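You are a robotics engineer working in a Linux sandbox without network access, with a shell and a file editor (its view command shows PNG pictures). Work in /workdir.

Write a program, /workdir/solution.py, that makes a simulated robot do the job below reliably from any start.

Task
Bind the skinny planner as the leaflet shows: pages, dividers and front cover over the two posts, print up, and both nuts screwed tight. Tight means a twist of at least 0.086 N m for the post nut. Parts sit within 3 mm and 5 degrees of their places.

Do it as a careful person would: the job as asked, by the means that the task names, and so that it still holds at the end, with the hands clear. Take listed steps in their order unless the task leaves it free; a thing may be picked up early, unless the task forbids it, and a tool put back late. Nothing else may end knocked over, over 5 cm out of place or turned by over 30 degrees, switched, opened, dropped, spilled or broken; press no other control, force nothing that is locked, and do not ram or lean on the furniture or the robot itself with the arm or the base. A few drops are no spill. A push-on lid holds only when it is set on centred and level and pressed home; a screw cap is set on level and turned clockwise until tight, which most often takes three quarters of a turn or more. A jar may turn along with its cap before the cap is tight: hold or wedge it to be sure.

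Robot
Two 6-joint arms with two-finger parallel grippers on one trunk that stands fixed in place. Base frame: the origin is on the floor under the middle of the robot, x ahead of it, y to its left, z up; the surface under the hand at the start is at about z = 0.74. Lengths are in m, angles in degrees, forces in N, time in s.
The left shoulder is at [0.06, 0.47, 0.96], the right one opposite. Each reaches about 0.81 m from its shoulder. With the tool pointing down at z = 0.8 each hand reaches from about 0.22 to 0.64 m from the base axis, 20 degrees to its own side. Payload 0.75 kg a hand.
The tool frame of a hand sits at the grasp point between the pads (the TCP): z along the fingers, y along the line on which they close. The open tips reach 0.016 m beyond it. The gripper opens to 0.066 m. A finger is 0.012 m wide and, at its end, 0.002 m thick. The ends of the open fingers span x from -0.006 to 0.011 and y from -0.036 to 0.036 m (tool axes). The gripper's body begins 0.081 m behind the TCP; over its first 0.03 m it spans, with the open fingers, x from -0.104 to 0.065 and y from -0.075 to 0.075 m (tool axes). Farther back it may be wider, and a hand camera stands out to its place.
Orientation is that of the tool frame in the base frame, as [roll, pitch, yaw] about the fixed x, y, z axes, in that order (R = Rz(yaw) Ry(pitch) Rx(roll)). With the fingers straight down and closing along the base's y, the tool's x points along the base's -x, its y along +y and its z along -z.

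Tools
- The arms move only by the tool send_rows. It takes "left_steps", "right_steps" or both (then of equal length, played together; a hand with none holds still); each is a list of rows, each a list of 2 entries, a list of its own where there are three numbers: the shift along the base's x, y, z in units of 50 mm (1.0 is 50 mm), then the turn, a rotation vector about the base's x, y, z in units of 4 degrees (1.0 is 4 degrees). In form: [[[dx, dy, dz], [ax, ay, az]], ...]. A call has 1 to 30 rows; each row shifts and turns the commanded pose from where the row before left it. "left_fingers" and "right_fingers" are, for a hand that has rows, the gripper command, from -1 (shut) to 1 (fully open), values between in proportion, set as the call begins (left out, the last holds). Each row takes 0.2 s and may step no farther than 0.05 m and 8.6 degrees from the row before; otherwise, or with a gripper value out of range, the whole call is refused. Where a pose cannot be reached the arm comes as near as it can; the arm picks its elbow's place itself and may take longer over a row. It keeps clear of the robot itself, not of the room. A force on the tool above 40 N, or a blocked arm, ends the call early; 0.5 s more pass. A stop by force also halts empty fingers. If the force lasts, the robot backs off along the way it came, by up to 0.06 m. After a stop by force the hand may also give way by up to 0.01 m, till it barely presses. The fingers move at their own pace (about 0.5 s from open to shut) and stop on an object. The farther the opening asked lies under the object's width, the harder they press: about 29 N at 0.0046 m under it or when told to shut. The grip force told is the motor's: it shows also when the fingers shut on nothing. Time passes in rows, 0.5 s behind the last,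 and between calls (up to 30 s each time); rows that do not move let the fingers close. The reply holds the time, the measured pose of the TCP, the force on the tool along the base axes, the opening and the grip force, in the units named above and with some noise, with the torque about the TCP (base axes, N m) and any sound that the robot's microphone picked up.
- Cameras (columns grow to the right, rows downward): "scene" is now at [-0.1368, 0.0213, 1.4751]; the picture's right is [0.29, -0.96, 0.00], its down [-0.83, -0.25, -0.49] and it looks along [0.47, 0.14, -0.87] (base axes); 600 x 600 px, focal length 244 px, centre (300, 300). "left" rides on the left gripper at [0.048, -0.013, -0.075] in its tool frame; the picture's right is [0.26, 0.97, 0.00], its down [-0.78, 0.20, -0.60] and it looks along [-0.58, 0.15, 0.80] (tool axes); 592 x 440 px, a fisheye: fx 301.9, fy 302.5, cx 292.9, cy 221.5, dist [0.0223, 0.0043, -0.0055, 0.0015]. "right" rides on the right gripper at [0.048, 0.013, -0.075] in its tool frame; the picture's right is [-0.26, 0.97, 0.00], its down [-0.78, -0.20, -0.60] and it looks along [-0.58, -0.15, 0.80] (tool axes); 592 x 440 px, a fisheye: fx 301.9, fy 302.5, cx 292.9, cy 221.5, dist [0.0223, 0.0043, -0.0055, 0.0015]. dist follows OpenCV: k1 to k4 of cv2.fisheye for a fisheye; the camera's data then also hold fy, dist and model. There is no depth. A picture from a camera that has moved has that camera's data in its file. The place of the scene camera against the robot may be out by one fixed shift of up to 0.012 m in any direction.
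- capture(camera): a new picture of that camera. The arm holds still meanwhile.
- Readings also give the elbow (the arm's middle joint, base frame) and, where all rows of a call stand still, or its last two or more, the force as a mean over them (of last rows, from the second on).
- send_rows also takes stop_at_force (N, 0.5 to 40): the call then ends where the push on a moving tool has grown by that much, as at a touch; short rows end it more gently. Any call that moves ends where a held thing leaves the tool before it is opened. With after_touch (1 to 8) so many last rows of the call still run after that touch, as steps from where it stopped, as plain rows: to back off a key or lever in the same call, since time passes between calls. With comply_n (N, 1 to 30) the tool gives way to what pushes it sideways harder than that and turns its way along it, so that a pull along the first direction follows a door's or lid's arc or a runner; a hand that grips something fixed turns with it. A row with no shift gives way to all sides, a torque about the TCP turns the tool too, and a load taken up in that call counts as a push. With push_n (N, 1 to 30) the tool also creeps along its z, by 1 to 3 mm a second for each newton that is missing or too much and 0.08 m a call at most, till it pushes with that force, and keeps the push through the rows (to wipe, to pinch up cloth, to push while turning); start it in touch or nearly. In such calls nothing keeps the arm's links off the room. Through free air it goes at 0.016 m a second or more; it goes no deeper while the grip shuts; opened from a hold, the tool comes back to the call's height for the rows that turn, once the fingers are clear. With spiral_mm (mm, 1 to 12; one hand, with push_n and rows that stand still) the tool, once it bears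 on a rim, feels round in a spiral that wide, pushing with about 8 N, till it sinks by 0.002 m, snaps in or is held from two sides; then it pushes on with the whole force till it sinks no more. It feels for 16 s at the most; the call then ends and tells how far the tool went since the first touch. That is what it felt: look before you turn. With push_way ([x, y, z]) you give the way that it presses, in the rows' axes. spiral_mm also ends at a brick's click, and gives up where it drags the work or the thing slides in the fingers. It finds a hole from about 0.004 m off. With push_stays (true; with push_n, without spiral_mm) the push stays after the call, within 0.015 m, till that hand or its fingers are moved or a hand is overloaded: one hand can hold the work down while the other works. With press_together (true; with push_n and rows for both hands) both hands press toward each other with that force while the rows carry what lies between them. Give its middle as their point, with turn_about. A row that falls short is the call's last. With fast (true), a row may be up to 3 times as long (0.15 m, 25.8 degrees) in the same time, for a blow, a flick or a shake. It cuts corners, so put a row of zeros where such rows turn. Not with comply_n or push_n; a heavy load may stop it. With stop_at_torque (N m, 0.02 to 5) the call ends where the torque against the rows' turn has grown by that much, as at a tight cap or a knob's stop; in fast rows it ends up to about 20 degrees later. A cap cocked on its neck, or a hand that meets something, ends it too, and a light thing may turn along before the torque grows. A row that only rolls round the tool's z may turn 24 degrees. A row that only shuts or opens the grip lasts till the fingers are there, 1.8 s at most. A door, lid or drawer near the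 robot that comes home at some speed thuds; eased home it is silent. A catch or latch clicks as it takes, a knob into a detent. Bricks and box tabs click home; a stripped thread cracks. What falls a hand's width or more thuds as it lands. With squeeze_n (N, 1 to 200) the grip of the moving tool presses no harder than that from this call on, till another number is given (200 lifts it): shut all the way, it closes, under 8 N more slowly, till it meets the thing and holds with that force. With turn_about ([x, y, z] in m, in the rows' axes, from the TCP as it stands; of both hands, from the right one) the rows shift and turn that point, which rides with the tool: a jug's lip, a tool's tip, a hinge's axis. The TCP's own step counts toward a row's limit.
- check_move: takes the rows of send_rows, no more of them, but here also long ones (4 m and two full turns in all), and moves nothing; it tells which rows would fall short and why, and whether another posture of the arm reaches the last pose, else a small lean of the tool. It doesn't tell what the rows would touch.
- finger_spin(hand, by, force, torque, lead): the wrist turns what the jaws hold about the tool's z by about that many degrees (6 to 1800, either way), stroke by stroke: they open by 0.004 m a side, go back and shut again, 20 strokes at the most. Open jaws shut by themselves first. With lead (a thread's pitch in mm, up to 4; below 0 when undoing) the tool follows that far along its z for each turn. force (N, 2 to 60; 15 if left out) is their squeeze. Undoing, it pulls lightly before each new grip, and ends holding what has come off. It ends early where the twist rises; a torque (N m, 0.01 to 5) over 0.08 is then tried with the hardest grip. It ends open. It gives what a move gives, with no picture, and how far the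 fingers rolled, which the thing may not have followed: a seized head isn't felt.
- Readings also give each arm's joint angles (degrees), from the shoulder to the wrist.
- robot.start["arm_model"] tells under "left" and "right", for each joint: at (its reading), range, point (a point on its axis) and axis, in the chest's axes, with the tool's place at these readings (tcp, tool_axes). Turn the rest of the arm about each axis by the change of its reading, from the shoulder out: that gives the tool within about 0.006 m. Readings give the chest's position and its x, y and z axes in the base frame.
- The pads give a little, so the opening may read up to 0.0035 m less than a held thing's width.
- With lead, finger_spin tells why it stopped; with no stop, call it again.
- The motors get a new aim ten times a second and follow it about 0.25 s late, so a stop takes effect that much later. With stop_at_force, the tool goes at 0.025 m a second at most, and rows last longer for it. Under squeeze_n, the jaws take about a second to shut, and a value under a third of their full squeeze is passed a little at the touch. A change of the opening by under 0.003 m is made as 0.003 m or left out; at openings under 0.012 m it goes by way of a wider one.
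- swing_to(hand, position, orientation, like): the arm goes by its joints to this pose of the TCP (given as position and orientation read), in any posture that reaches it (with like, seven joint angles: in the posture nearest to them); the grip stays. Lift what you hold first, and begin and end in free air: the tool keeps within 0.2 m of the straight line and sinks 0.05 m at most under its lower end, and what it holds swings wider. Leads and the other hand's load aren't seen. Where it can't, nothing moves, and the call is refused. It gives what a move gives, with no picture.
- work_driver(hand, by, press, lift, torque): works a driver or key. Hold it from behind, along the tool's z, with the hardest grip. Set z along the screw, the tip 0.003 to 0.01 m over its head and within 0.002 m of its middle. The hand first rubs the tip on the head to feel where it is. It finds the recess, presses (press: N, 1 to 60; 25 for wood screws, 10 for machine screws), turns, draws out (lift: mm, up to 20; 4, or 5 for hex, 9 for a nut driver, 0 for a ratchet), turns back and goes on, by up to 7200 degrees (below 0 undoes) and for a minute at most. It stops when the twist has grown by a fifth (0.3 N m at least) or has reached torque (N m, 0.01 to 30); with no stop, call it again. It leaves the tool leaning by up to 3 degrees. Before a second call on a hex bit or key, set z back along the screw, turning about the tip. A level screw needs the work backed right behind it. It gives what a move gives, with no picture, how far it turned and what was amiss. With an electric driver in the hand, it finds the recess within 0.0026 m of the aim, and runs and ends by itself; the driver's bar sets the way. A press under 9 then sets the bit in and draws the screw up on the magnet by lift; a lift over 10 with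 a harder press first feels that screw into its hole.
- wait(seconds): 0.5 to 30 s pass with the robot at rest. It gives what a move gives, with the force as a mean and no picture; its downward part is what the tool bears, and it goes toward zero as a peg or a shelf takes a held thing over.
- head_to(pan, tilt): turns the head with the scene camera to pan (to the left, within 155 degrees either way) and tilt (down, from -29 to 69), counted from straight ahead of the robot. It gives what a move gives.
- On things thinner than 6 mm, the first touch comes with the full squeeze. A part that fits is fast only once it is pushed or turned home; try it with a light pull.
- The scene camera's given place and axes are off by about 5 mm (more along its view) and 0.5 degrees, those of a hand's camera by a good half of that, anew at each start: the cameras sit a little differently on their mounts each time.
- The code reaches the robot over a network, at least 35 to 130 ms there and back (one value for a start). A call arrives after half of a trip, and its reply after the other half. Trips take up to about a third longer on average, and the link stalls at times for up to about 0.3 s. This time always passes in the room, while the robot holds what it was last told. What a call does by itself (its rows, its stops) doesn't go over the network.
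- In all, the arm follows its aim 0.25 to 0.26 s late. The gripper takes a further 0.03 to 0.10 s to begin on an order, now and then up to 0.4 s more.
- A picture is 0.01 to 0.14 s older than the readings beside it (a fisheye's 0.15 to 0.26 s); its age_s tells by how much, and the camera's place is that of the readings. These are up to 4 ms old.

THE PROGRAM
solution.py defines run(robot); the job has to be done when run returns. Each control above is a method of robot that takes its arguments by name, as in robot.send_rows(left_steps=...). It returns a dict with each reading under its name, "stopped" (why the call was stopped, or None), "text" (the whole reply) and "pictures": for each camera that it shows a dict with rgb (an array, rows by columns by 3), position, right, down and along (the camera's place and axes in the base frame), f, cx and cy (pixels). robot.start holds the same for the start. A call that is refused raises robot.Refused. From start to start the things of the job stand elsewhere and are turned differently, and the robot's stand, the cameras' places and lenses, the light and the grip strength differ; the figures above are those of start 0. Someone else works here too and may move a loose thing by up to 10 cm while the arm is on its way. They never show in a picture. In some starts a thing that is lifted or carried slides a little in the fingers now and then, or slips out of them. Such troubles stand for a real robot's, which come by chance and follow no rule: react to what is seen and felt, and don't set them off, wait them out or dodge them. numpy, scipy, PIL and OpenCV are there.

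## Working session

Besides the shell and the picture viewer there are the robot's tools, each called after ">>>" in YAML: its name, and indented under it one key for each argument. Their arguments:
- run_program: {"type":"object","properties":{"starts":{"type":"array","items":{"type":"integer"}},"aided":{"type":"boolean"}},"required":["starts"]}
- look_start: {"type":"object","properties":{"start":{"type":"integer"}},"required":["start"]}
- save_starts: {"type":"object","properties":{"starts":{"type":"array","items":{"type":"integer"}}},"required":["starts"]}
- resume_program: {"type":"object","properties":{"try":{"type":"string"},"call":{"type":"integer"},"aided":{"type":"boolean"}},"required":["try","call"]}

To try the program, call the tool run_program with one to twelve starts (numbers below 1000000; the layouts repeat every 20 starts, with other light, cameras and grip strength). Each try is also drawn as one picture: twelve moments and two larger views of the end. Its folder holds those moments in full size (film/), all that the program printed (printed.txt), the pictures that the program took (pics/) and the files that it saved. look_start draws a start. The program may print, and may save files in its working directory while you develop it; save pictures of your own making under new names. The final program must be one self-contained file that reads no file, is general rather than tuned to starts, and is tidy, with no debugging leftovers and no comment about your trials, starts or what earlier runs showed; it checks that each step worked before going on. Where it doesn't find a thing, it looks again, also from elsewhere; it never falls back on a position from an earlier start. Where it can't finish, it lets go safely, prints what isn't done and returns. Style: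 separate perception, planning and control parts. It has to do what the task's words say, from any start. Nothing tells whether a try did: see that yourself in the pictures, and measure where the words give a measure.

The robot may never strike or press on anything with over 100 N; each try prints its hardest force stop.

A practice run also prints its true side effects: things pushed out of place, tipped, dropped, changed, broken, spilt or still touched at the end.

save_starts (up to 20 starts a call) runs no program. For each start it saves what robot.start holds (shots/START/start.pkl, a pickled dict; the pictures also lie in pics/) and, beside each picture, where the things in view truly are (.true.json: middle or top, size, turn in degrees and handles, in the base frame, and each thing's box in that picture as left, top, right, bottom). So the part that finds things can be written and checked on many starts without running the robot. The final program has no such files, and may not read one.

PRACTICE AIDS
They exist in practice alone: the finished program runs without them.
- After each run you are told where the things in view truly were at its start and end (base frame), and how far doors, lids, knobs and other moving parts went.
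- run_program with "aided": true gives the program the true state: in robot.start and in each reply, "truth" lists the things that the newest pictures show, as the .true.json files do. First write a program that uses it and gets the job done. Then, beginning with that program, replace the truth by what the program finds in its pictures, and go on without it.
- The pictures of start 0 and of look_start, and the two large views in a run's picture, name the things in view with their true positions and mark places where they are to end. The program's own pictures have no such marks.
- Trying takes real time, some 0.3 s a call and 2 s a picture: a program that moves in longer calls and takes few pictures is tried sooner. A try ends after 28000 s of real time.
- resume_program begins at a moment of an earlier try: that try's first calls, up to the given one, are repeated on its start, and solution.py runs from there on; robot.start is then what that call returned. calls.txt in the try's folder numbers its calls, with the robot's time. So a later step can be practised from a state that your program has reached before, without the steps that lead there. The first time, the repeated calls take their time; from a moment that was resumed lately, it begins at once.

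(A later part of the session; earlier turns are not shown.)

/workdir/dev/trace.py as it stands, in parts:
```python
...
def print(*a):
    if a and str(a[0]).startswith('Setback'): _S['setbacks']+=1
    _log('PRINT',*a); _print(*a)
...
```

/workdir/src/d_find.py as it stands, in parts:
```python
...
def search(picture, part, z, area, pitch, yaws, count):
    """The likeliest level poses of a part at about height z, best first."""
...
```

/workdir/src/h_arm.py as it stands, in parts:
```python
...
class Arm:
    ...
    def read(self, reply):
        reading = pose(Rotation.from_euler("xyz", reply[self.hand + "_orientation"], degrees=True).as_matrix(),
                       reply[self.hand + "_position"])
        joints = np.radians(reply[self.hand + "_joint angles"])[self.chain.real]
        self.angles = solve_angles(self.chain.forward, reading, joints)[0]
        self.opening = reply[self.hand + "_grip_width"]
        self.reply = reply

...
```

```bash
cd /workdir; python - <<'E'
import re,glob
for d in sorted(glob.glob('runs/029_*')):
    L=open(d+'/trace.txt').read().split('\n'); o=[]; tr=None
    for l in L:
        if 'MODE by rail' in l: o.append('\n   '+' '.join(l.split()[6:9])+':')
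        if '= descend' in l:
            e=re.findall(r'\[([^\]]*)\]',l); o.append('d%d[%s]'%(len(e),' '.join(e[-1].split())))
        if '= pick nut' in l: m=re.search(r'leg ([\d.]+) (\w)\w+ hold<([-\d.]+).* w([\d.]+).*gripT<([-\d.]+) [-\d.]+ ([-\d.]+)',l); o.append('P(%s%s h%s w%s x%s z%s)'%(m[2],m[1],m[3],m[4],m[5],m[6]))
        if 'PRINT Setback' in l: o.append('!'+('down' if 'get down' in l else 'close' if 'close on' in l else 'drop' if 'left the tool' in l else 'find' if 'found' in l else 'other'))
        if 'MODE seems' in l or 'MODE aside' in l: o.append('\n   '+l.split('MODE')[1])
        if '= comes_off' in l: o.append('off='+l.split('->')[1].split()[0])
        if 'sight_round_post' in l: o.append(l.split('fit')[1].split()[0])
        if '= has_nut' in l: o.append('has='+l.split('->')[1].strip()[0])
    print(d[-3:],' '.join(o))
E
```

```text
621 !drop d2[0. 0.7 0.3] d2[-0.7 -0.8 0.5] P(l0.2 h1.5 w13.7 x0.8 z8.5) 
   -25 -1 12.2: d2[-0.6 -0.3 -0.8] d5[4.8 -0.9 8.2] !down d12[3. 1.4 0.2] P(l1.4 h-2.0 w13.9 x1.0 z8.2) 
   -25 1 8.4: d3[-0.7 -0.7 -0.7] d11[-1.1 -0.5 -0.2] P(l3.7 h-2.0 w13.4 x-0.9 z7.8) 
   -25 -1 15.9: d5[0.7 0.4 0.8] d3[0.1 -1.1 0.1] P(l0.3 h1.5 w13.7 x2.6 z8.1) 
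   -25 -1 13.9: d2[0.3 -0.1 0.8] d7[-0.1 -0.9 0.5] P(l1.3 h1.5 w13.7 x1.4 z8.5) 
   -25 -1 15.4: d3[-1. 0.3 -0.6] has=F d5[0.9 -0.2 -0.6] P(l1.3 h1.5 w13.9 x2.4 z7.4) 
    seems high has=T has=T has=F d5[6. 0.5 7.9] !down has=F d8[2.6 1.5 3.] !drop has=F !find has=F !find has=F !find has=F
622 d3[-0.4 -6.4 10.9] !down d12[0.9 -1.6 1.] d12[-2.2 1.2 0.] P(l0.2 h1.5 w13.7 x-0.7 z8.0) 
   -25 1 13.5: d2[0.9 -0.4 -0.3] d9[0.8 -0.9 0.4] P(l0.3 h1.5 w13.7 x2.3 z8.4) 
   -25 1 14.2: d4[0. -0.3 -0.7] d1[-0.7 0.5 -1.] P(l1.2 h1.5 w13.7 x2.2 z7.0) 
   -25 1 14.3: d10[0.2 0.2 -0.] d9[0.3 1. -0.5] P(l0.4 h1.5 w13.7 x1.2 z7.5) 
   -25 1 14.9: d4[0.8 -0.2 -0.5] d12[2.6 2.5 1.6] P(r2.8 h1.5 w13.7 x4.1 z9.6) d8[-1. 0.6 -0.5] P(l0.2 h1.5 w13.7 x0.5 z7.5) 
   -25 1 11.7: d3[-1. -0.2 0.2] has=F d6[0.2 0.7 -0.5] P(l3.5 h-2.0 w13.7 x-1.8 z7.5) 
    seems high 0.23 0.89 off=False has=T has=T has=F d4[-0.4 -0.8 0.5] P(l1.4 h1.5 w13.7 x1.9 z8.5) 
    aside 0.90 0.25 off=True has=T has=T
624 d8[0.8 -0.3 -0.8] d4[0.7 0. -0.5] d1[0.4 -0. -0.9] P(l0.2 h1.5 w13.8 x1.9 z7.1) 
   -25 -1 13.5: d4[0.3 1.1 -0.5] d1[0. 0.7 0.1] P(l0.3 h1.5 w13.8 x1.5 z8.1) 
   -25 -1 9.4: d3[-0.2 -0.8 -0.2] d3[7.8 -1.2 9.3] !down d12[-4. 1.1 -0.5] !down d2[6.2 -1.1 9.3] !down d12[2.5 -1.9 0.4] P(l3.8 h1.5 w13.8 x4.0 z8.4) d1[-0. 1.2 -0.2] P(l0.2 h1.5 w13.8 x0.4 z7.8) 
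   55 -1 9.5: d8[-0.3 -0.5 -0.3] d9[0.7 0.5 0.1] P(l0.2 h1.5 w13.8 x2.2 z8.1) 
   55 -1 8.8: d4[1.2 0.1 0.2] d2[-0.2 -1.2 0.2] P(l1.2 h1.5 w13.9 x1.3 z8.2) 
   -25 -1 14.1: d4[0.1 -0.3 -0.1] has=F d12[-0.9 0.6 -1.3] P(l0.3 h1.5 w13.9 x0.6 z6.7) 
    seems high 0.27 0.97 off=False has=T has=T has=F d12[0.3 2.6 -0.6] P(r2.7 h1.5 w13.8 x3.9 z7.4) d1[0.6 0.1 -0.6] P(l0.2 h1.5 w13.8 x1.7 z7.4) 
    aside 0.94 0.36 off=True 0.93 0.35 off=True has=T has=T
627 !drop d1[0.1 -1.1 0.4] !other d1[-0. -0.4 -0.5] d2[0.9 -0.4 -0.1] P(l0.3 h1.5 w13.8 x2.4 z7.9) 
   -25 -1 13.4: d10[-0.3 0.5 -0.7] d1[-0.7 -0. -0.2] P(l0.2 h1.5 w13.5 x0.8 z7.8) 
   -25 -1 11.1: d2[0. -0.3 0.5] d1[0.7 -0.8 -0.3] P(l1.2 h1.5 w13.5 x2.2 z7.7) 
   55 -1 8.8: d8[0.1 0.8 -0.4] d5[0.2 -1.1 0.4] P(l1.3 h1.5 w13.8 x1.7 z8.4) 
   -25 -1 8.9: d4[-0.8 -0. -0.8] d2[7.9 -1.5 9.8] !down d12[0.2 -3.4 1.5] P(l2.5 h-2.0 w13.5 x-1.8 z9.5) 
   -25 -1 10.5: d2[-0.1 -0.6 -0.3] has=F d12[0.8 -0.2 -0.4] P(l2.7 h1.5 w13.8 x2.3 z7.6) 
    seems high 0.28 0.95 off=False has=T has=T has=F d12[2.5 -2.2 1.6] P(l0.2 h1.5 w13.8 x4.7 z9.6) 
    aside has=T has=T
629 !drop !other !drop !drop d7[0.9 0.2 -0.2] d3[-0.4 -0.4 -1.1] P(l0.2 h1.5 w13.9 x1.7 z6.9) 
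   -25 -1 12.2: d4[-0. -0.9 0.3] d12[1.9 -0.5 0.1] P(l0.3 h1.5 w13.9 x3.4 z8.1) 
   -25 -1 10.3: d2[-0.2 0.2 -1.] d1[0.7 -0.1 -0.] P(l0.2 h1.5 w13.9 x2.2 z8.0) 
   -25 -1 13.3: d2[1.2 -0.3 -0.3] d12[0.4 -3.3 1.8] P(l0.4 h1.5 w13.9 x1.1 z9.8) 
   55 -1 9.5: d7[-0.4 -0.7 0.5] d6[0.5 0.2 0.7] P(l0.3 h1.5 w13.7 x2.0 z8.7) 
   -25 -1 10.5: d3[0.7 -0.3 0.2] has=F d9[0.3 0.3 -1.] P(l1.3 h1.5 w13.7 x1.8 z7.0) 
    seems high 0.20 0.97 off=False has=T has=T has=F d8[-0.9 0.4 0.1] P(l1.2 h1.5 w13.9 x0.6 z8.1) 
    aside 0.93 0.43 off=True has=T has=T
631 d6[1. 0.3 0.5] d3[-1. 0.4 0.4] d12[-3.4 1.8 -2.1] P(l0.3 h1.5 w13.4 x-1.7 z5.9) 
   -25 -1 9.6: d2[1.1 0. -0.] d1[4. -1.3 9.] !down d1[-0.7 0. -0.7] P(l2.4 h-2.0 w13.2 x-2.7 z7.3) 
   -25 -1 11.5: d3[0.5 0.4 -0.6] d12[-3.1 -0.2 -0.6] P(l1.3 h1.5 w13.6 x-1.6 z7.4) 
   -25 -1 15.5: d4[-0.1 -0.1 0.1] d1[-0.2 -0.9 -0.4] P(l0.2 h1.5 w13.7 x1.3 z7.6) 
   55 -1 11.1: d5[1. -0.6 0.4] d12[-3.6 -0.4 -0.5] P(l1.2 h1.5 w13.4 x-2.1 z7.5) 
   -25 -1 13.3: d12[0.7 0. 1.1] has=F d3[0.2 0. 0.2] P(r3.9 h1.5 w13.7 x1.7 z8.2) d12[2.6 -2.1 1.4] P(l0.3 h1.5 w13.7 x3.6 z9.4) 
    seems high 0.42 0.81 off=False has=T has=T has=F d12[-0.6 -0.4 0.4] P(l0.2 h1.5 w13.8 x1.5 z8.4) 
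    aside has=T has=T
633 d12[3.1 1.2 1.8] d8[-0.1 0.9 -0.5] d12[1.9 -2.6 0.7] P(l0.3 h1.5 w13.7 x4.4 z8.7) 
   55 -1 15.1: d11[-0.5 -0.4 -0.5] d12[2.6 -1. -0.] P(l0.2 h1.5 w13.7 x4.1 z8.0) 
   -25 1 9.7: d2[0.4 -0.3 -0.8] d3[0.9 0. 0.1] P(l1.5 h1.5 w13.7 x0.6 z8.1) 
   -25 1 10.8: d3[0.9 -0.3 0.5] d1[0.9 0.4 0.1] P(l1.5 h1.5 w13.7 x0.6 z8.1) 
   -25 -1 13.9: d3[0.4 -1. -0.1] d2[0.3 0.9 0.3] P(l0.2 h1.5 w13.7 x1.8 z8.3) 
   -25 -1 11.0: d3[-0.5 1. -0.6] has=F d1[-0.3 -0.7 0.1] !close has=F d12[2.9 0.1 0.5] P(l0.3 h1.5 w13.7 x4.4 z8.5) 
    seems high 0.24 0.98 off=False has=T has=T has=F d12[-0.9 -1.6 -0.4] P(r2.8 h1.5 w13.7 x-0.4 z7.6) d12[0.3 2.6 -1.7] P(l0.2 h1.5 w13.7 x-0.6 z6.3) 
    aside has=T has=T
638 !down !other d1[-0.7 -0.6 -0.1] d12[1.1 -2.6 -0.] P(l0.2 h1.5 w13.9 x4.3 z8.0) 
   55 -1 8.9: d3[-0.8 0.1 0.1] d1[-0.6 1. -0.4] P(l1.2 h1.5 w13.7 x0.9 z7.6) 
   -25 -1 10.8: d4[-0.1 -0.9 -0.1] d8[-0.4 -0.8 -0.] P(l2.7 h-2.0 w13.5 x-2.4 z8.0) 
   55 -1 14.3: d1[-1.1 -0.3 -0.2] d12[3.1 1. 0.8] P(l1.2 h1.5 w13.7 x4.6 z8.8) 
   -25 -1 10.6: d3[1. -0.7 -0.2] d2[3.9 -4. 10.7] !down d12[2.1 -1.9 1.5] P(l2.5 h-2.0 w13.7 x0.1 z9.5) 
   -25 -1 9.1: d6[0.7 -0.2 0.8] has=F d11[0.7 0.8 0.4] P(l2.5 h-2.0 w13.9 x-1.3 z8.4) 
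    seems high has=T has=T has=F d12[-3.4 -0. -0.2] P(l2.4 h1.5 w13.9 x1.5 z7.8) 
    aside has=T has=T
```

```bash
cd /workdir; ls; wc -l src/*; cat src/h_arm.py
```

```text
dev
layouts.txt
m.png
m1.png
old
pics
runs
shots
solution.py
src
start0
   121 src/a_head.py
   200 src/b_edges.py
   128 src/c_fit.py
   107 src/d_find.py
   279 src/e_sight.py
   172 src/f_model.py
   344 src/g_plan.py
   218 src/h_arm.py
   143 src/i_find.py
   563 src/j_task.py
  2275 total
# ======================================================================================
# Control: one arm
# ======================================================================================

class Setback(Exception):
    """A step didn't work out as planned."""


def take_picture(robot, camera, gains=1.0):
    return Picture(robot.capture(camera=camera)["pictures"][camera], gains)


class Arm:
    """Moves one hand to true poses and takes pictures with its camera.

    A joint trails its aim by its friction, so each aim leads the wanted angle by that much. The hand
    lands most exactly after a run-up in which all joints move, which brings it in at a slant.
    """
    FRICTION = np.array([0.3, 0.8, 0.55, 0.3, 0.35, 0.45]) * DEG
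    RUN_UP = np.array([1.5, 1.5, 1.5, 1.5, -1.5, 1.5]) * DEG
    STIFFNESS = np.array([200.0, 200, 200, 40, 40, 40])
    SHOULDER, WRIST = np.eye(6)[[1, 5]]

    def __init__(self, robot, hand):
        self.robot, self.hand = robot, hand
        start = robot.start
        chest = pose(nearest_rotation(np.array(start["chest axes"]).T), start["chest position"])
        self.chain = Chain(start["arm_model"][hand], chest)
        self.read(start)
        self.aim = solve_angles(self.chain.forward, pose(DOWN[:3, :3], start[hand + "_position"]), self.angles)[0]
        self.grip(FULL_OPENING)
        self.bias = self.aim - self.angles
        picture = take_picture(robot, hand)
        self.gains = white_balance(picture)
        self.told_mount = inverse(self.chain.forward(self.angles)[0]) @ picture.pose
        self.model = ArmModel(self.chain, self.told_mount)
        self.mounts = []

    @property
    def tool(self):
        return self.model.tool(self.angles)

    def read(self, reply):
        reading = pose(Rotation.from_euler("xyz", reply[self.hand + "_orientation"], degrees=True).as_matrix(),
                       reply[self.hand + "_position"])
        joints = np.radians(reply[self.hand + "_joint angles"])[self.chain.real]
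        self.angles = solve_angles(self.chain.forward, reading, joints)[0]
        self.opening = reply[self.hand + "_grip_width"]
        self.reply = reply

    def holds(self, part):
        return abs(self.opening - part.width + 1 * MM) < 3 * MM

    def look(self, learn_mount=False):
        """A picture taken at rest, with the camera's true pose and the fingers masked."""
        for _ in range(4):
            picture = take_picture(self.robot, self.hand, self.gains)
            reading = picture.pose @ inverse(self.told_mount)
            at_rest = is_near(reading, self.chain.forward(self.angles)[0], 0.35 * MM)
            self.angles = solve_angles(self.chain.forward, reading, self.angles)[0]
            if at_rest:
                break
        mount = fit_mount(picture, reading, self.opening) if learn_mount else None
        if mount is not None:
            self.mounts.append(mount[:3, 3])
            self.model.mount = pose(self.told_mount[:3, :3], np.median(self.mounts, 0))
        picture.pose = self.model.camera(self.angles)
        hide_fingers(picture, self.model.camera_in_tool(), self.opening)
        return picture

    def rows(self, aims):
        poses = [self.chain.forward(aim)[0] for aim in [self.aim, *aims]]
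        steps = [difference(to, start) for start, to in zip(poses, poses[1:])]
        rows = [[(step[:3] / (50 * MM)).tolist(), (step[3:] / (4 * DEG)).tolist()] for step in steps]
        return {self.hand + "_steps": rows}

    def short_steps(self, aims):
        """The aims, with more between them where a row would go too far. A mere roll may go farther."""
        steps = []
        for start, to in zip([self.aim, *aims], aims):
            if np.allclose(to[:5], start[:5], 0, 1e-7):
                rows = abs(to[5] - start[5]) / (23 * DEG)
            else:
                step = difference(self.chain.forward(to)[0], self.chain.forward(start)[0])
                rows = max(np.linalg.norm(step[:3]) / (45 * MM), np.linalg.norm(step[3:]) / (7.5 * DEG))
            steps += list(np.linspace(start, to, int(rows) + 2)[1:])
        return steps

    def send(self, aims, **options):
        """Plays the joint aims, one to a row; tells whether they ran to their end."""
        aims = self.short_steps(aims)
        for first in range(0, len(aims), 30):
            batch = aims[first:first + 30]
            self.read(self.robot.send_rows(**self.rows(batch), **options))
            self.aim = batch[-1]
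            if self.reply["stopped"] or "commanded pose is now" in self.reply["text"]:
                self.aim, self.bias = self.angles.copy(), np.zeros(6)
                return False
        return True

    def follow(self, path, rest=0, trust=1.0):
        """Takes the joints along a path. `trust` is how far the aim is then corrected by the readings."""
        lead = np.clip(self.aim - self.bias - self.angles, -self.FRICTION, self.FRICTION)
        aims = []
        for start, to in zip([self.angles, *path], path):
            lead = np.clip(lead + 4 * (to - start), -self.FRICTION, self.FRICTION)
            aims.append(to + lead + self.bias)
        if not self.send(aims + aims[-1:] * rest):
            raise Setback(f"the {self.hand} arm fell short ({self.reply['stopped'] or 'out of reach'})")
        self.bias = self.bias + trust * (path[-1] - self.angles)

    def angles_for(self, goal):
        angles = self.model.reach(goal)
        if angles is None:
            raise Setback(f"the {self.hand} arm can't reach {np.round(goal[:3, 3], 3)}")
        return angles

    def move(self, *goals, pace=30 * MM, rest=0, trust=1.0):
        """Goes in straight lines through the goals, by at most `pace` a row."""
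        path = [self.angles]
        for goal in goals:
            path += straight_path(self.model, path[-1], self.angles_for(goal), pace)
        self.follow(path[1:], rest, trust)

    def accepts(self, *goals):
        """Whether the robot would let the hand go through the goals."""
        path = [self.angles]
        for goal in goals:
            line = straight_path(self.model, path[-1], self.angles_for(goal), 50 * MM)
            path += line[::-(len(line) // (30 // len(goals)) + 1)][::-1]
        reply = self.robot.check_move(**self.rows([angles + self.bias for angles in path[1:]]))
        return "every row is in reach" in reply["text"]

    def rise(self, rest=0):
        """Goes straight up to the height for travelling."""
        if lifted(self.tool)[2, 3] > self.tool[2, 3] + 8 * MM:
            above = solve_angles(self.model.forward, lifted(self.tool), self.angles)[0]
            self.follow(straight_path(self.model, self.angles, above, 10 * MM), rest)

    def travel(self, tool):
        """Goes to the pose above the given one and comes to rest there."""
        self.rise()
        self.move(lifted(tool), rest=3)

    def run_up(self, angles, way, trust):
        """Comes to the angles by a way of the joints; the same way lands them alike each time."""
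        shares = (1, 1, 0.5, 0.25, 0.12, 0.05, 0)
        self.follow([angles - share * way for share in shares], 3, trust)

    def settle(self, angles, way, is_there):
        """Runs up to the angles till the hand is there, or till it seems to rest on something."""
        bias = self.bias
        for trust in [0.6] + [0.4] * 11:
            self.run_up(angles, way, trust)
            if self.model.levers(angles) @ (self.angles - angles + bias - self.bias) > 9 * MM:
                self.bias = bias
                return
            if is_there():
                return

    def descend(self, goal, above):
        """Settles at the goal from a pose above it, without swinging aside."""
        angles = self.angles_for(goal)
        self.settle(angles, angles - self.angles_for(above), lambda: is_near(self.tool, goal, 1.3 * MM))

    def set_on(self, goal, points):
        """Brings points of the load (in the tool frame) through where the goal has them, to 3 mm deeper.

        The last stretch is made by the shoulder alone, so that no other joint can slip.
        """
        angles = self.angles_for(goal)
        upward = self.SHOULDER / self.model.forward(angles)[1][2, 1]

        def height():
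            return (self.tool - goal)[2, 3]

        def is_there():
            arrival = self.model.tool(self.angles - height() * upward)
            misses = np.linalg.norm((carry(arrival, points) - carry(goal, points))[:, :2], axis=1)
            return misses.max() < 0.5 * MM and height() > 2.7 * MM

        self.move(shift(z=22 * MM) @ goal)
        self.run_up(angles + 9 * MM * upward, self.RUN_UP, 1.0)
        self.settle(angles + 5 * MM * upward, self.RUN_UP, is_there)
        way = (height() + 3 * MM) * upward
        self.follow([self.angles - share * way for share in np.linspace(0.2, 1, 5)], 2, 0.0)

    def relax(self):
        """Takes the lead out of the aim, so that no joint is left on the verge of slipping."""
        self.send([self.angles + self.bias])

    def wiggle(self):
        """Rolls the wrist to and fro, so that a load that is pressed on a chamfer slips down it."""
        self.send([self.aim + roll * DEG * self.WRIST for roll in (-20, -40, -40, -20, 0, 20, 30, 20, 0, 0, 0)])

    def roll(self, angle):
        self.send([self.aim + angle * self.WRIST] * 2)

    def twist(self, angle, step, torque):
        """Rolls the wrist clockwise, by `step` a row; tells whether the torque's growth has ended that."""
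        angle = min(angle, self.aim[5] - self.chain.limits[5, 0] - 5 * DEG)
        count = int(np.ceil(angle / step))
        aims = [self.aim - self.WRIST * angle * min(row / count, 1) for row in range(1, count + 3)]
        is_stopped = not self.send(aims, stop_at_torque=torque)
        if is_stopped and "torque" not in str(self.reply["stopped"]):
            raise Setback(f"the {self.hand} wrist fell short ({self.reply['stopped'] or 'out of reach'})")
        return is_stopped

    def press(self, force):
        """Lets the soft joints press the tool down with a force, of which their friction takes a part."""
        give = force * self.chain.forward(self.angles)[1][2] / self.STIFFNESS
        self.send([self.angles + self.bias - give] * 3)

    def fingers(self, opening):
        return {self.hand + "_fingers": float(np.clip(2 * opening / FULL_OPENING - 1, -1, 1))}

    def grip(self, opening, **options):
        self.send([self.aim] * 3, **self.fingers(opening), **options)
```

```bash
cd /workdir; cat src/j_task.py
```

```text
# ======================================================================================
# Control: the job
# ======================================================================================

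@dataclass
class Load:
    """A part in the hand, with the tool's pose in its frame and the place that it came from."""
    part: Part
    grip: np.ndarray
    origin: np.ndarray
    is_reversed: bool


class Binder(Crew):
    """Does the job step by step. Each step checks its result and raises Setback if it's amiss."""
    ATTEMPTS = 10
    SHEET_SQUEEZE, FULL_SQUEEZE = 15, 200

    def __init__(self, robot):
        super().__init__(robot)
        self.builder = None
        self.load = None
        self.lost_at = {}
        self.failed_picks = Counter()
        self.is_planner_lost = False
        self.twist_stops = {}
        self.nuts_tight = set()

    # ---- Taking and putting down

    def is_allowed(self, part, leg):
        """Whether the robot would let the arms go through a leg and the one after it."""
        if leg.onward is not None and not self.is_allowed(part, leg.onward):
            return False
        start, end = (spot @ grip_at(part, leg.hold, full_depth(part)) for spot in (leg.start, leg.end))
        return self.use(leg.arm).accepts(lifted(start), start, lifted(start), lifted(end), end)

    def choose_leg(self, part, place, goal, visited, is_measured):
        """The best leg that is allowed. A nut that wasn't got is taken another way; such a sheet is dragged."""
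        arms = [arm for arm in self.arms if arm.model.landmarks]
        legs = plan_route(self.bench, self.builder, arms, part, place, goal, visited)
        if part is NUT:
            legs = list(islice((leg for leg in legs if self.is_allowed(part, leg)), self.failed_picks[part] + 1))
            return legs[self.failed_picks[part] % len(legs)] if legs else None
        if self.bench.is_propped(place):
            return None
        drags = plan_drags(self.bench, arms, part, place, place[:2, 2])
        legs = chain(drags, legs) if self.failed_picks[part] > 2 else chain(legs, drags) if is_measured else legs
        return next((leg for leg in legs if self.is_allowed(part, leg)), None)

    def look_near(self, part, place):
        """Yields places of a part round its last. By the planner, a sheet may stand propped against the posts."""
        yield from self.look_round(part, place)
        for _ in range(2):
            if part is not NUT and apart(place, self.bench.planner) < 85 * MM:
                self.draw_planner_clear()
                yield from self.look_round(part, place)

    def whereabouts(self, part):
        """Yields places of a loose part: near where it was lost, where it was seen, then anywhere."""
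        if part in self.lost_at:
            yield from self.look_near(part, self.lost_at.pop(part))
        known = self.bench.places[part]
        while known:
            place = known.pop(0)
            yield place
            yield from self.look_near(part, place)
        yield from self.hunt(part)

    def approach(self, part, goal, visited):
        """Brings a hand above the part, ready for the next leg of its way; gives that leg and the picture."""
        for place in self.whereabouts(part):
            for is_measured in (False, True, True, True):
                leg = self.choose_leg(part, place, goal, visited, is_measured)
                if leg is None:
                    place = None if is_measured else self.inspect(part, place)
                else:
                    leg.arm.travel(leg.start @ grip_at(part, leg.hold, full_depth(part)))
                    picture = leg.arm.look()
                    place = self.measure(picture, part, leg.start)
                    if place is not None and is_near(place, leg.start, 10 * MM, 5 * DEG):
                        leg.start = place
                        return leg, picture
                if place is None:
                    break
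        raise Setback(f"the {part.name} can't be found or reached")

    def pick(self, part, leg):
        """Takes the part. Where the ground leaves little room, the fingertips come down on it."""
        arm, bench, place = self.arm, self.bench, leg.start
        depth = free_depth(bench, part, place, leg.hold)
        grip, deeper = (grip_at(part, leg.hold, depth + more) for more in (0, 2 * MM))
        touches = depth < 4 * MM and bench.bears(place @ deeper, opening_for(part))
        grip = deeper if touches else grip
        goal, up = place @ grip, (levelled(place) if part is NUT else place)[:3, 2]
        bench.places[part].insert(0, place)
        self.failed_picks[part] += 1
        arm.grip(opening_for(part))
        arm.move(shift(*27 * MM * up) @ goal, pace=8 * MM, rest=1, trust=0.7)
        arm.move(shift(*14 * MM * up) @ goal, pace=4 * MM, rest=1, trust=0.5)
        if part is NUT or (part is FRONT_COVER or depth < 4 * MM) and not touches:
            arm.descend(goal, shift(*14 * MM * up) @ goal)
        else:
            arm.move(goal, pace=3 * MM, rest=1, trust=0.0)
        if abs((arm.tool - goal)[2, 3]) > 4.5 * MM or apart(arm.tool, goal) > (4 if part is NUT else 8) * MM:
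            arm.rise()
            raise Setback(f"the fingers didn't get down round the {part.name}")
        grip[[0, 2], 3] = (inverse(place) @ arm.tool)[[0, 2], 3]
        arm.grip(0, squeeze_n=self.FULL_SQUEEZE if part is NUT else self.SHEET_SQUEEZE)
        if not arm.holds(part):
            raise Setback(f"the fingers didn't close on the {part.name}")
        self.load = Load(part, grip, bench.places[part].pop(0), bench.is_reversed(part, place))
        self.failed_picks[part] = 0
        arm.rise()

    def drag(self, part, leg):
        """Draws a sheet along with the shut fingers pressed on its face; gives its new place."""
        arm, bench = self.use(leg.arm), self.bench
        start, end = (place @ grip_at(part, leg.hold, part.thickness / 2) for place in (leg.start, leg.end))
        flat_z = bench.stack_z if part is bench.top else bench.ground(end[None, :3, 3])[0] + part.thickness
        end, press = at_height(end, flat_z + TIP_DEPTH - part.thickness / 2), shift(z=-7 * MM)
        arm.travel(start)
        arm.grip(0)
        arm.move(shift(z=16 * MM) @ start, pace=8 * MM, rest=1, trust=0.7)
        way = (start, shift(*0.6 * (start - end)[:2, 3]) @ end, end)
        arm.move(*[press @ tool for tool in way], pace=2.5 * MM, rest=1, trust=0.0)
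        arm.relax()
        arm.rise()
        arm.grip(FULL_OPENING)
        return levelled(leg.end, flat_z)

    def look_with_load(self):
        """Measures how the load sits in the fingers, and gives the picture with the load masked.

        A nut can be too dark to measure there; it's then taken to sit as it did.
        """
        arm, load = self.arm, self.load
        picture = arm.look()
        fit = sight_held(picture, load.part, arm.tool @ inverse(load.grip))
        if not arm.holds(load.part) or fit is None and load.part is not NUT:
            raise Setback(f"the {load.part.name} isn't in the fingers as it was taken")
        if fit is not None:
            load.grip = inverse(fit.place) @ arm.tool
        hide_part(picture, load.part, arm.tool @ inverse(load.grip))
        return picture

    def let_go(self):
        self.arm.grip(self.arm.opening + 20 * MM)
        self.load = None
        self.arm.rise()
        self.arm.grip(FULL_OPENING)

    def lower_and_let_go(self, place, gap):
        """Lets the load go `gap` above its place, or higher where the fingertips need the room."""
        part, goal = self.load.part, place @ self.load.grip
        rise = max(gap, 0.5 * MM - self.bench.headroom(goal, part, 3 * MM))
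        self.arm.move(shift(z=rise) @ goal, pace=3 * MM, rest=2, trust=0.0)
        self.bench.note_release(part, place, self.load.is_reversed)
        self.let_go()

    def put_down(self, place):
        self.arm.move(shift(z=14 * MM) @ place @ self.load.grip, pace=8 * MM)
        self.lower_and_let_go(place, 1 * MM)

    def fetch(self, part, goal):
        """Gets the part into the builder's hand, by way of a relay where it's out of that arm's reach.

        Tells whether it did; it doesn't for a sheet that turns out to be on the posts already.
        """
        visited = []
        for _ in range(5):
            leg, picture = self.approach(part, goal, visited)
            if part is not NUT and self.note_if_bound(picture, part, leg.start):
                return False
            if leg.is_drag:
                self.failed_picks[part] = 0
                self.bench.places[part].insert(0, self.drag(part, leg))
                continue
            self.pick(part, leg)
            if leg.onward is None:
                return True
            visited.append(leg.start)
            self.arm.travel(leg.end @ self.load.grip)
            self.look_with_load()
            self.put_down(leg.end)
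        raise Setback(f"the {part.name} doesn't get nearer to the planner")

    def recover(self):
        """Frees the hand: a part that it still holds goes back, a lost one is expected under it."""
        arm, load, bench = self.arm, self.load, self.bench
        if load is not None:
            if arm.holds(load.part):
                spots = [bench.resting_pose(load.part, load.origin), *bench.relay_spots(load.part)]
                spots = (spot for spot in spots if spot is not None and strain(arm.model, spot @ load.grip) < np.inf)
                spot = next(spots, load.origin)
                arm.travel(spot @ load.grip)
                return self.put_down(spot)
            self.lost_at[load.part] = bench.landing(load.part, arm.tool @ inverse(load.grip))
        if arm is not None and (load is not None or arm.opening < FULL_OPENING - 3 * MM):
            self.let_go()

    # ---- The planner

    def sight_planner(self, picture):
        """Measures the planner anew, and tells whether the picture shows it about where it was."""
        bench, known = self.bench, self.bench.planner
        fit = sight_stack(picture, bench.top, known)
        self.is_planner_lost = fit is None
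        if fit is not None:
            bench.note_planner(self.learn_from(picture, fit, bench.stack_z))
        return fit is not None and is_near(bench.planner, known, 12 * MM, 6 * DEG)

    def find_planner_if_lost(self):
        if self.is_planner_lost:
            self.is_planner_lost = False
            self.bench.note_planner(self.find(self.bench.top))

    def draw_planner_clear(self):
        """Draws the planner away from behind its spine, so that what leans on the posts there falls flat."""
        bench = self.bench
        legs = plan_drags(bench, [self.builder], bench.top, bench.planner, -bench.planner[:2, 1])
        leg = next((leg for leg in legs if self.is_allowed(bench.top, leg)), None)
        if leg is not None:
            bench.planner = self.drag(bench.top, leg)
            self.sight_planner(self.arm.look())

    def make_room(self):
        """Slides the planner away from the trunk where the hand would have no room to turn over a post."""
        bench = self.bench
        lack = NEAREST_POST_X - min(post[0, 3] for post in bench.posts())
        if lack <= 0:
            return
        arm, way = self.use(self.builder), shift(lack + 20 * MM)
        grips = [grip_at(bench.top, end, 12 * MM) for end in ENDS]
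        grip = min(grips, key=lambda grip: strain(arm.model, bench.planner @ grip))
        arm.travel(bench.planner @ grip)
        if not self.sight_planner(arm.look()):
            raise Setback("the planner isn't where it was")
        arm.move(shift(z=14 * MM) @ bench.planner @ grip, pace=8 * MM)
        arm.move(bench.planner @ grip, pace=3 * MM, rest=1, trust=0.0)
        arm.grip(0, squeeze_n=self.SHEET_SQUEEZE)
        if not arm.holds(bench.top):
            raise Setback("the fingers didn't close on the planner")
        arm.move(way @ arm.tool, pace=4 * MM, rest=1, trust=0.0)
        bench.planner = way @ bench.planner
        self.let_go()
        if not self.sight_planner(arm.look()):
            raise Setback("the planner didn't get to where it was slid")

    def post_frame(self, picture, posts, must_see):
        """The planner's frame at the height of the posts' ends, with these posts where the picture shows them.

        Where it doesn't show them, they are taken to be in the middle of their holes, unless they must be seen.
        """
        frame = shift(z=POST_TOP_Z - self.bench.stack_z) @ self.bench.planner
        fit = sight_posts(picture, frame, posts)
        return levelled(fit.place) if fit.support > 0.5 else None if must_see else frame

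    # ---- The sheets

    def note_if_bound(self, picture, part, place):
        """Tells whether the sheet lies flat on the others with both posts in its holes, and notes it."""
        seat = at_height(self.bench.planner, self.bench.stack_z + part.thickness)
        rise = (place - seat)[2, 3]
        if not is_near(place, seat, 60 * MM, 45 * DEG) or abs(rise) > 2 * MM or tilt_of(place) > 3 * DEG:
            return False
        enough = 0.3 if is_near(place, seat, 4 * MM, 3 * DEG) else 0.5
        if sight_posts(picture, levelled(place, POST_TOP_Z + rise), POSTS).support < enough:
            return False
        self.bench.bind(part, place)
        return True

    def views_beside(self, tool):
        """Poses to either side of the tool's, from which the camera sees past a held sheet to the planner."""
        model = self.arm.model
        views = [tool @ shift(*aside * MM * model.mount[:2, 0]) for aside in (-88, 78)]
        return [view for view in views if strain(model, view) < np.inf] or [tool]

    def thread_sheet(self):
        """Brings the held sheet's holes over the posts and lets it down onto the planner."""
        arm, load, bench = self.arm, self.load, self.bench
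        holes, blind_looks = POSTS - [0, 0, load.part.thickness], 0
        for _ in range(7):
            views = self.views_beside(at_height(bench.planner, POST_TOP_Z + load.part.thickness) @ load.grip)
            arm.travel(views[blind_looks % len(views)])
            picture = self.look_with_load()
            if abs(load.grip[2, 1]) > np.sin(4 * DEG):
                raise Setback(f"the {load.part.name} sits askew between the fingers")
            frame = self.post_frame(picture, POSTS, blind_looks < 2) if self.sight_planner(picture) else None
            if frame is None:
                blind_looks += 1
                continue
            above = frame @ shift(z=load.part.thickness)
            arm.set_on(shift(z=-2 * MM) @ above @ load.grip, carry(inverse(load.grip), holes))
            self.look_with_load()
            depths = frame[2, 3] - carry(arm.tool @ inverse(load.grip), holes)[:, 2]
            is_on_stack = carry(arm.tool, finger_ends(arm.opening))[:, 2].min() < bench.stack_z + 1.5 * MM
            if depths.min() > 1.8 * MM and (depths.mean() > 3.2 * MM or is_on_stack):
                seat = at_height(above, bench.planner[2, 3] + load.part.thickness)
                return self.lower_and_let_go(seat, 2.5 * MM)
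        raise Setback(f"the {load.part.name} didn't go onto the posts")

    def press_home(self, part):
        """Pushes a sheet that hangs on the posts down them, with the fingertips between its holes."""
        arm, bench = self.arm, self.bench
        seat = at_height(bench.planner @ shift(*POSTS.mean(0)), bench.stack_z + part.thickness)
        tools = [seat @ flat_pose(0, 0, 0, yaw * DEG) @ grip_at(part, shift(3 * MM), 0) for yaw in (90, -90)]
        tool = min(tools, key=lambda tool: strain(arm.model, tool))
        view = arm.tool
        arm.grip(24 * MM)
        arm.travel(tool)
        arm.move(shift(z=14 * MM) @ tool, pace=8 * MM, rest=1, trust=0.5)
        arm.move(tool, pace=2 * MM, rest=2, trust=0.0)
        arm.travel(view)
        arm.grip(FULL_OPENING)

    def bind_sheet(self, part):
        bench = self.bench
        self.find_planner_if_lost()
        if not self.fetch(part, at_height(bench.planner, POST_TOP_Z + part.thickness)):
            return
        self.thread_sheet()
        for attempt in range(3):
            picture = self.arm.look()
            place = self.measure(picture, part, bench.places[part][0])
            if place is not None and self.note_if_bound(picture, part, place):
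                return
            if attempt == 2 or place is None or not bench.hangs_on_posts(part, place):
                raise Setback(f"the {part.name} doesn't lie flat on the planner")
            self.press_home(part)

    # ---- The nuts

    def view_of_post(self, post, tool, attempt):
        """A pose above the tool's from which the camera sees a post and most of the planner."""
        centre = self.bench.planner[:2, 3] * 0.4 + self.bench.posts()[post][:2, 3] * 0.6
        above = pose(tool[:3, :3], [*centre, TRAVEL_Z + (10 + 15 * (attempt % 2)) * MM])
        return above @ shift(x=-25 * MM)

    def comes_off(self, post):
        """Tells whether a short pull takes the held nut off its post. If the planner comes along, it's set back."""
        arm, bench, seated = self.arm, self.bench, self.arm.tool
        arm.move(shift(z=15 * MM) @ seated, pace=3 * MM, rest=2, trust=0.0)
        picture = arm.look()
        lying, hanging = (sight_round_post(picture, bench.top, planner, POSTS[post]).support
                          for planner in (bench.planner, arm.tool @ inverse(seated) @ bench.planner))
        if hanging > lying:
            arm.move(seated, pace=3 * MM, rest=1, trust=0.0)
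        return hanging <= lying

    def set_nut(self, post):
        """Sets the held nut on a post, down to the start of the thread.

        A height at which it has once rested on the post's end won't do later, however the grip then measures.
        """
        arm, load, bench, deep_enough = self.arm, self.load, self.bench, np.inf
        for attempt in range(7):
            goal = nut_goal(arm.model, bench.posts()[post]) @ load.grip
            arm.travel(self.view_of_post(post, goal, attempt))
            picture = self.look_with_load()
            frame = self.post_frame(picture, POSTS[[post]], attempt < 2) if self.sight_planner(picture) else None
            if frame is None:
                continue
            aside = flat_pose(0, 0, 0, attempt * 120 * DEG) @ shift(0.6 * MM * (attempt > 1))
            end = frame @ shift(*POSTS[post]) @ aside
            goal = at_height(nut_goal(arm.model, end), end[2, 3] + NUT.thickness - 2 * MM) @ load.grip
            bench.thread_left[post], self.twist_stops[post] = THREAD_ANGLE, 0
            arm.set_on(goal, carry(inverse(load.grip), [[0, 0, -NUT.thickness]]))
            deep_enough = min(deep_enough, goal[2, 3] - 0.2 * MM)
            if arm.tool[2, 3] > deep_enough - 0.8 * MM:
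                arm.wiggle()
            if arm.tool[2, 3] < deep_enough or not self.comes_off(post):
                self.load = None
                return
        raise Setback("the nut didn't go onto its post")

    def nut_place(self, post):
        """Where the nut is on its post, going by the thread that is left."""
        gap = THREAD_LENGTH * max(self.bench.thread_left[post], 0) / THREAD_ANGLE
        return at_height(nut_goal(self.builder.model, self.bench.posts()[post]), NUT_SEAT_Z + gap)

    def has_nut(self, post):
        """Looks whether a nut was set on a post and is there."""
        if post not in self.bench.thread_left:
            return False
        arm = self.use(self.builder)
        for attempt in range(4):
            arm.travel(self.view_of_post(post, self.nut_place(post) @ DOWN, attempt))
            picture = arm.look()
            if self.sight_planner(picture) and shows_nut(picture, self.nut_place(post)):
                return True
        if self.is_planner_lost:
            raise Setback("the planner isn't where it was")
        self.lost_at.setdefault(NUT, self.nut_place(post))
        del self.bench.thread_left[post]
        return False

    def straddle_nut(self, post, stroke, enough):
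        """Brings the open fingers down round a nut on its post, and tells whether they have it between their pads.

        The picture has to bear out enough of the cover's edges.
        """
        arm, bench = self.arm, self.bench
        angles = arm.angles_for(stroke_stance(arm.model, bench.planner, post, stroke) @ STROKE_GRIP)
        arm.grip(opening_for(NUT))
        arm.roll(angles[5] - arm.angles[5])
        arm.run_up(angles, arm.RUN_UP, 0.6)
        for _ in range(4):
            arm.relax()
            picture = arm.look()
            fit = sight_round_post(picture, bench.top, bench.planner, POSTS[post])
            tops = [at_height(fit.place @ shift(*POSTS[post]), z) for z in (self.nut_place(post)[2, 3], NUT_SEAT_Z)]
            if fit.support < enough or not any(shows_nut(picture, top) for top in tops):
                return False
            bench.note_planner(fit.place)
            nut = sight_nut_face(picture, self.nut_place(post))
            stance = stroke_stance(arm.model, bench.planner, post, stroke)
            tool = pose(stance[:3, :3], [*nut[:2, 3], NUT_SEAT_Z + fit.place[2, 3] - bench.stack_z]) @ STROKE_GRIP
            if (np.abs(inverse(tool) @ arm.tool)[:3, 3] < STROKE_LEEWAY).all():
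                return True
            arm.settle(arm.angles_for(tool), arm.RUN_UP, lambda: is_near(arm.tool, tool, 1.3 * MM))
        arm.relax()
        return True

    def face_nut(self, post, stroke):
        """Gets ready for a stroke, with a look from above if the planner has moved since the last."""
        if self.straddle_nut(post, stroke, 0.74):
            return
        if not (self.has_nut(post) and self.straddle_nut(post, stroke, PLAUSIBLE)):
            raise Setback("the nut isn't between the fingers")

    def turn_nut(self, post, stroke, home=None):
        """One clockwise stroke with the nut; tells whether the twist has ended it.

        A stroke drags the planner along a little. Given a home, the post is drawn back towards it.
        """
        arm, bench = self.arm, self.bench
        arm.grip(0, squeeze_n=self.FULL_SQUEEZE)
        if not arm.holds(NUT):
            raise Setback("the fingers didn't close on the nut on its post")
        gripped = arm.tool
        if stroke.bears_on_cover:
            arm.grip(NUT.width + 4 * MM)
            arm.move(shift(z=STROKE_DEPTH - NUT.thickness - 1 * MM) @ arm.tool, pace=1.5 * MM, trust=0.0)
        arm.press(stroke.press)
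        if stroke.bears_on_cover:
            arm.grip(0)
        start = arm.angles[5]
        is_stopped = arm.twist(stroke.angle, stroke.step, stroke.torque)
        bench.thread_left[post] -= start - arm.angles[5]
        bench.turned_nut = post
        arm.relax()
        if home is not None:
            way = np.clip((home - bench.posts()[post] + gripped - arm.tool)[:2, 3], -12 * MM, 12 * MM)
            if np.linalg.norm(way) > 6 * MM:
                arm.move(shift(*way) @ arm.tool, pace=3 * MM, rest=1, trust=0.0)
                arm.relax()
            bench.planner = shift(*(arm.tool - gripped)[:2, 3]) @ bench.planner
        arm.grip(NUT.width + 6 * MM)
        arm.move(shift(z=9 * MM) @ arm.tool, trust=0.0)
        return is_stopped

    def run_down(self, post, home):
        """Spins the nut down its thread till it's nearly seated, or till the twist keeps rising."""
        left, stops = self.bench.thread_left, 0
        for _ in range(12):
            if left[post] < 120 * DEG or stops == 2:
                return
            self.face_nut(post, RUN_DOWN)
            stroke = replace(RUN_DOWN, angle=min(RUN_DOWN.angle, left[post] - 90 * DEG))
            stops = stops + 1 if self.turn_nut(post, stroke, home) else 0
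        raise Setback("the planner turns along with the nut")

    def pull_nut(self, post):
        """Takes a nut that turns without end if it comes off: it's upside down, which keeps it from catching."""
        self.arm.grip(0, squeeze_n=self.FULL_SQUEEZE)
        if self.comes_off(post):
            self.load = Load(NUT, STROKE_GRIP, self.nut_place(post), is_reversed=True)
            del self.bench.thread_left[post]

    def tighten(self, post):
        """Turns the nut on till the twist has ended two strokes, then twice with all that the grip can give.

        With the fingertips pressing the stack, the nut goes about three quarters of a turn past its seat.
        A stroke in which the planner turns along doesn't count, and the press is raised.
        """
        left, stops, press, full_twists = self.bench.thread_left, self.twist_stops, SNUG_UP.press, 0
        utmost = min(left[post], 0) - 780 * DEG
        self.face_nut(post, SNUG_UP)
        while full_twists < 2:
            if press > 32:
                raise Setback("the planner turns along with the nut")
            if left[post] < utmost:
                self.pull_nut(post)
                raise Setback("the nut doesn't get tight")
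            stroke = SNUG_UP if left[post] > -210 * DEG else FEEL_FOR_END if stops[post] < 2 else FULL_TWIST
            is_stopped = self.turn_nut(post, replace(stroke, press=press))
            counted = left[post]
            self.face_nut(post, SNUG_UP)
            if left[post] > counted + 8 * DEG:
                press += 3
            else:
                stops[post] += is_stopped and stroke is FEEL_FOR_END and counted < -310 * DEG
                full_twists += stroke is FULL_TWIST

    def fit_nut(self, post):
        self.find_planner_if_lost()
        self.make_room()
        home = self.bench.posts()[post]
        if not self.has_nut(post):
            self.fetch(NUT, nut_goal(self.builder.model, home))
            self.set_nut(post)
            self.turn_nut(post, CATCH_THREAD)
            if not self.has_nut(post):
                raise Setback("the nut didn't stay on its post")
        self.run_down(post, home)
        self.tighten(post)
        if not self.has_nut(post):
            raise Setback("the nut isn't on its post")
        self.nuts_tight.add(post)

    # ---- The whole job

    def meet_planner(self):
        """Finds the back cover. The arm next to it will build the planner."""
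        self.bench.planner = self.calibrate(BACK_COVER)
        self.builder = self.arm

    def meet_sheet(self, part):
        """Finds a sheet that hasn't been seen yet, and what lies round it."""
        if not self.bench.places[part]:
            self.bench.places[part] = [self.calibrate(part)]
            self.survey(self.bench.places[part][0])

    def persist(self, step, *arguments):
        """Tries a step till it works, and tells whether it did."""
        for _ in range(self.ATTEMPTS):
            try:
                self.recover()
                step(*arguments)
                return True
            except (Setback, self.robot.Refused) as setback:
                print(f"Setback: {setback}.")
        return False

    def work(self):
        steps = [(self.meet_planner,)]
        steps += [(step, part) for step in (self.meet_sheet, self.bind_sheet) for part in LEAFLET_ORDER]
        if all(self.persist(*step) for step in steps):
            for post in range(len(POSTS)):
                self.persist(self.fit_nut, post)
        self.persist(self.park)

    def undone(self):
        sheets = [f"the {part.name} not bound" for part in LEAFLET_ORDER if part not in self.bench.bound]
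        return sheets + [f"nut {post + 1} not tight" for post in range(len(POSTS)) if post not in self.nuts_tight]


def run(robot):
    binder = Binder(robot)
    binder.work()
    undone = binder.undone()
    print("Not done: " + ", ".join(undone) + "." if undone else "The planner is bound and both nuts are tight.")
```

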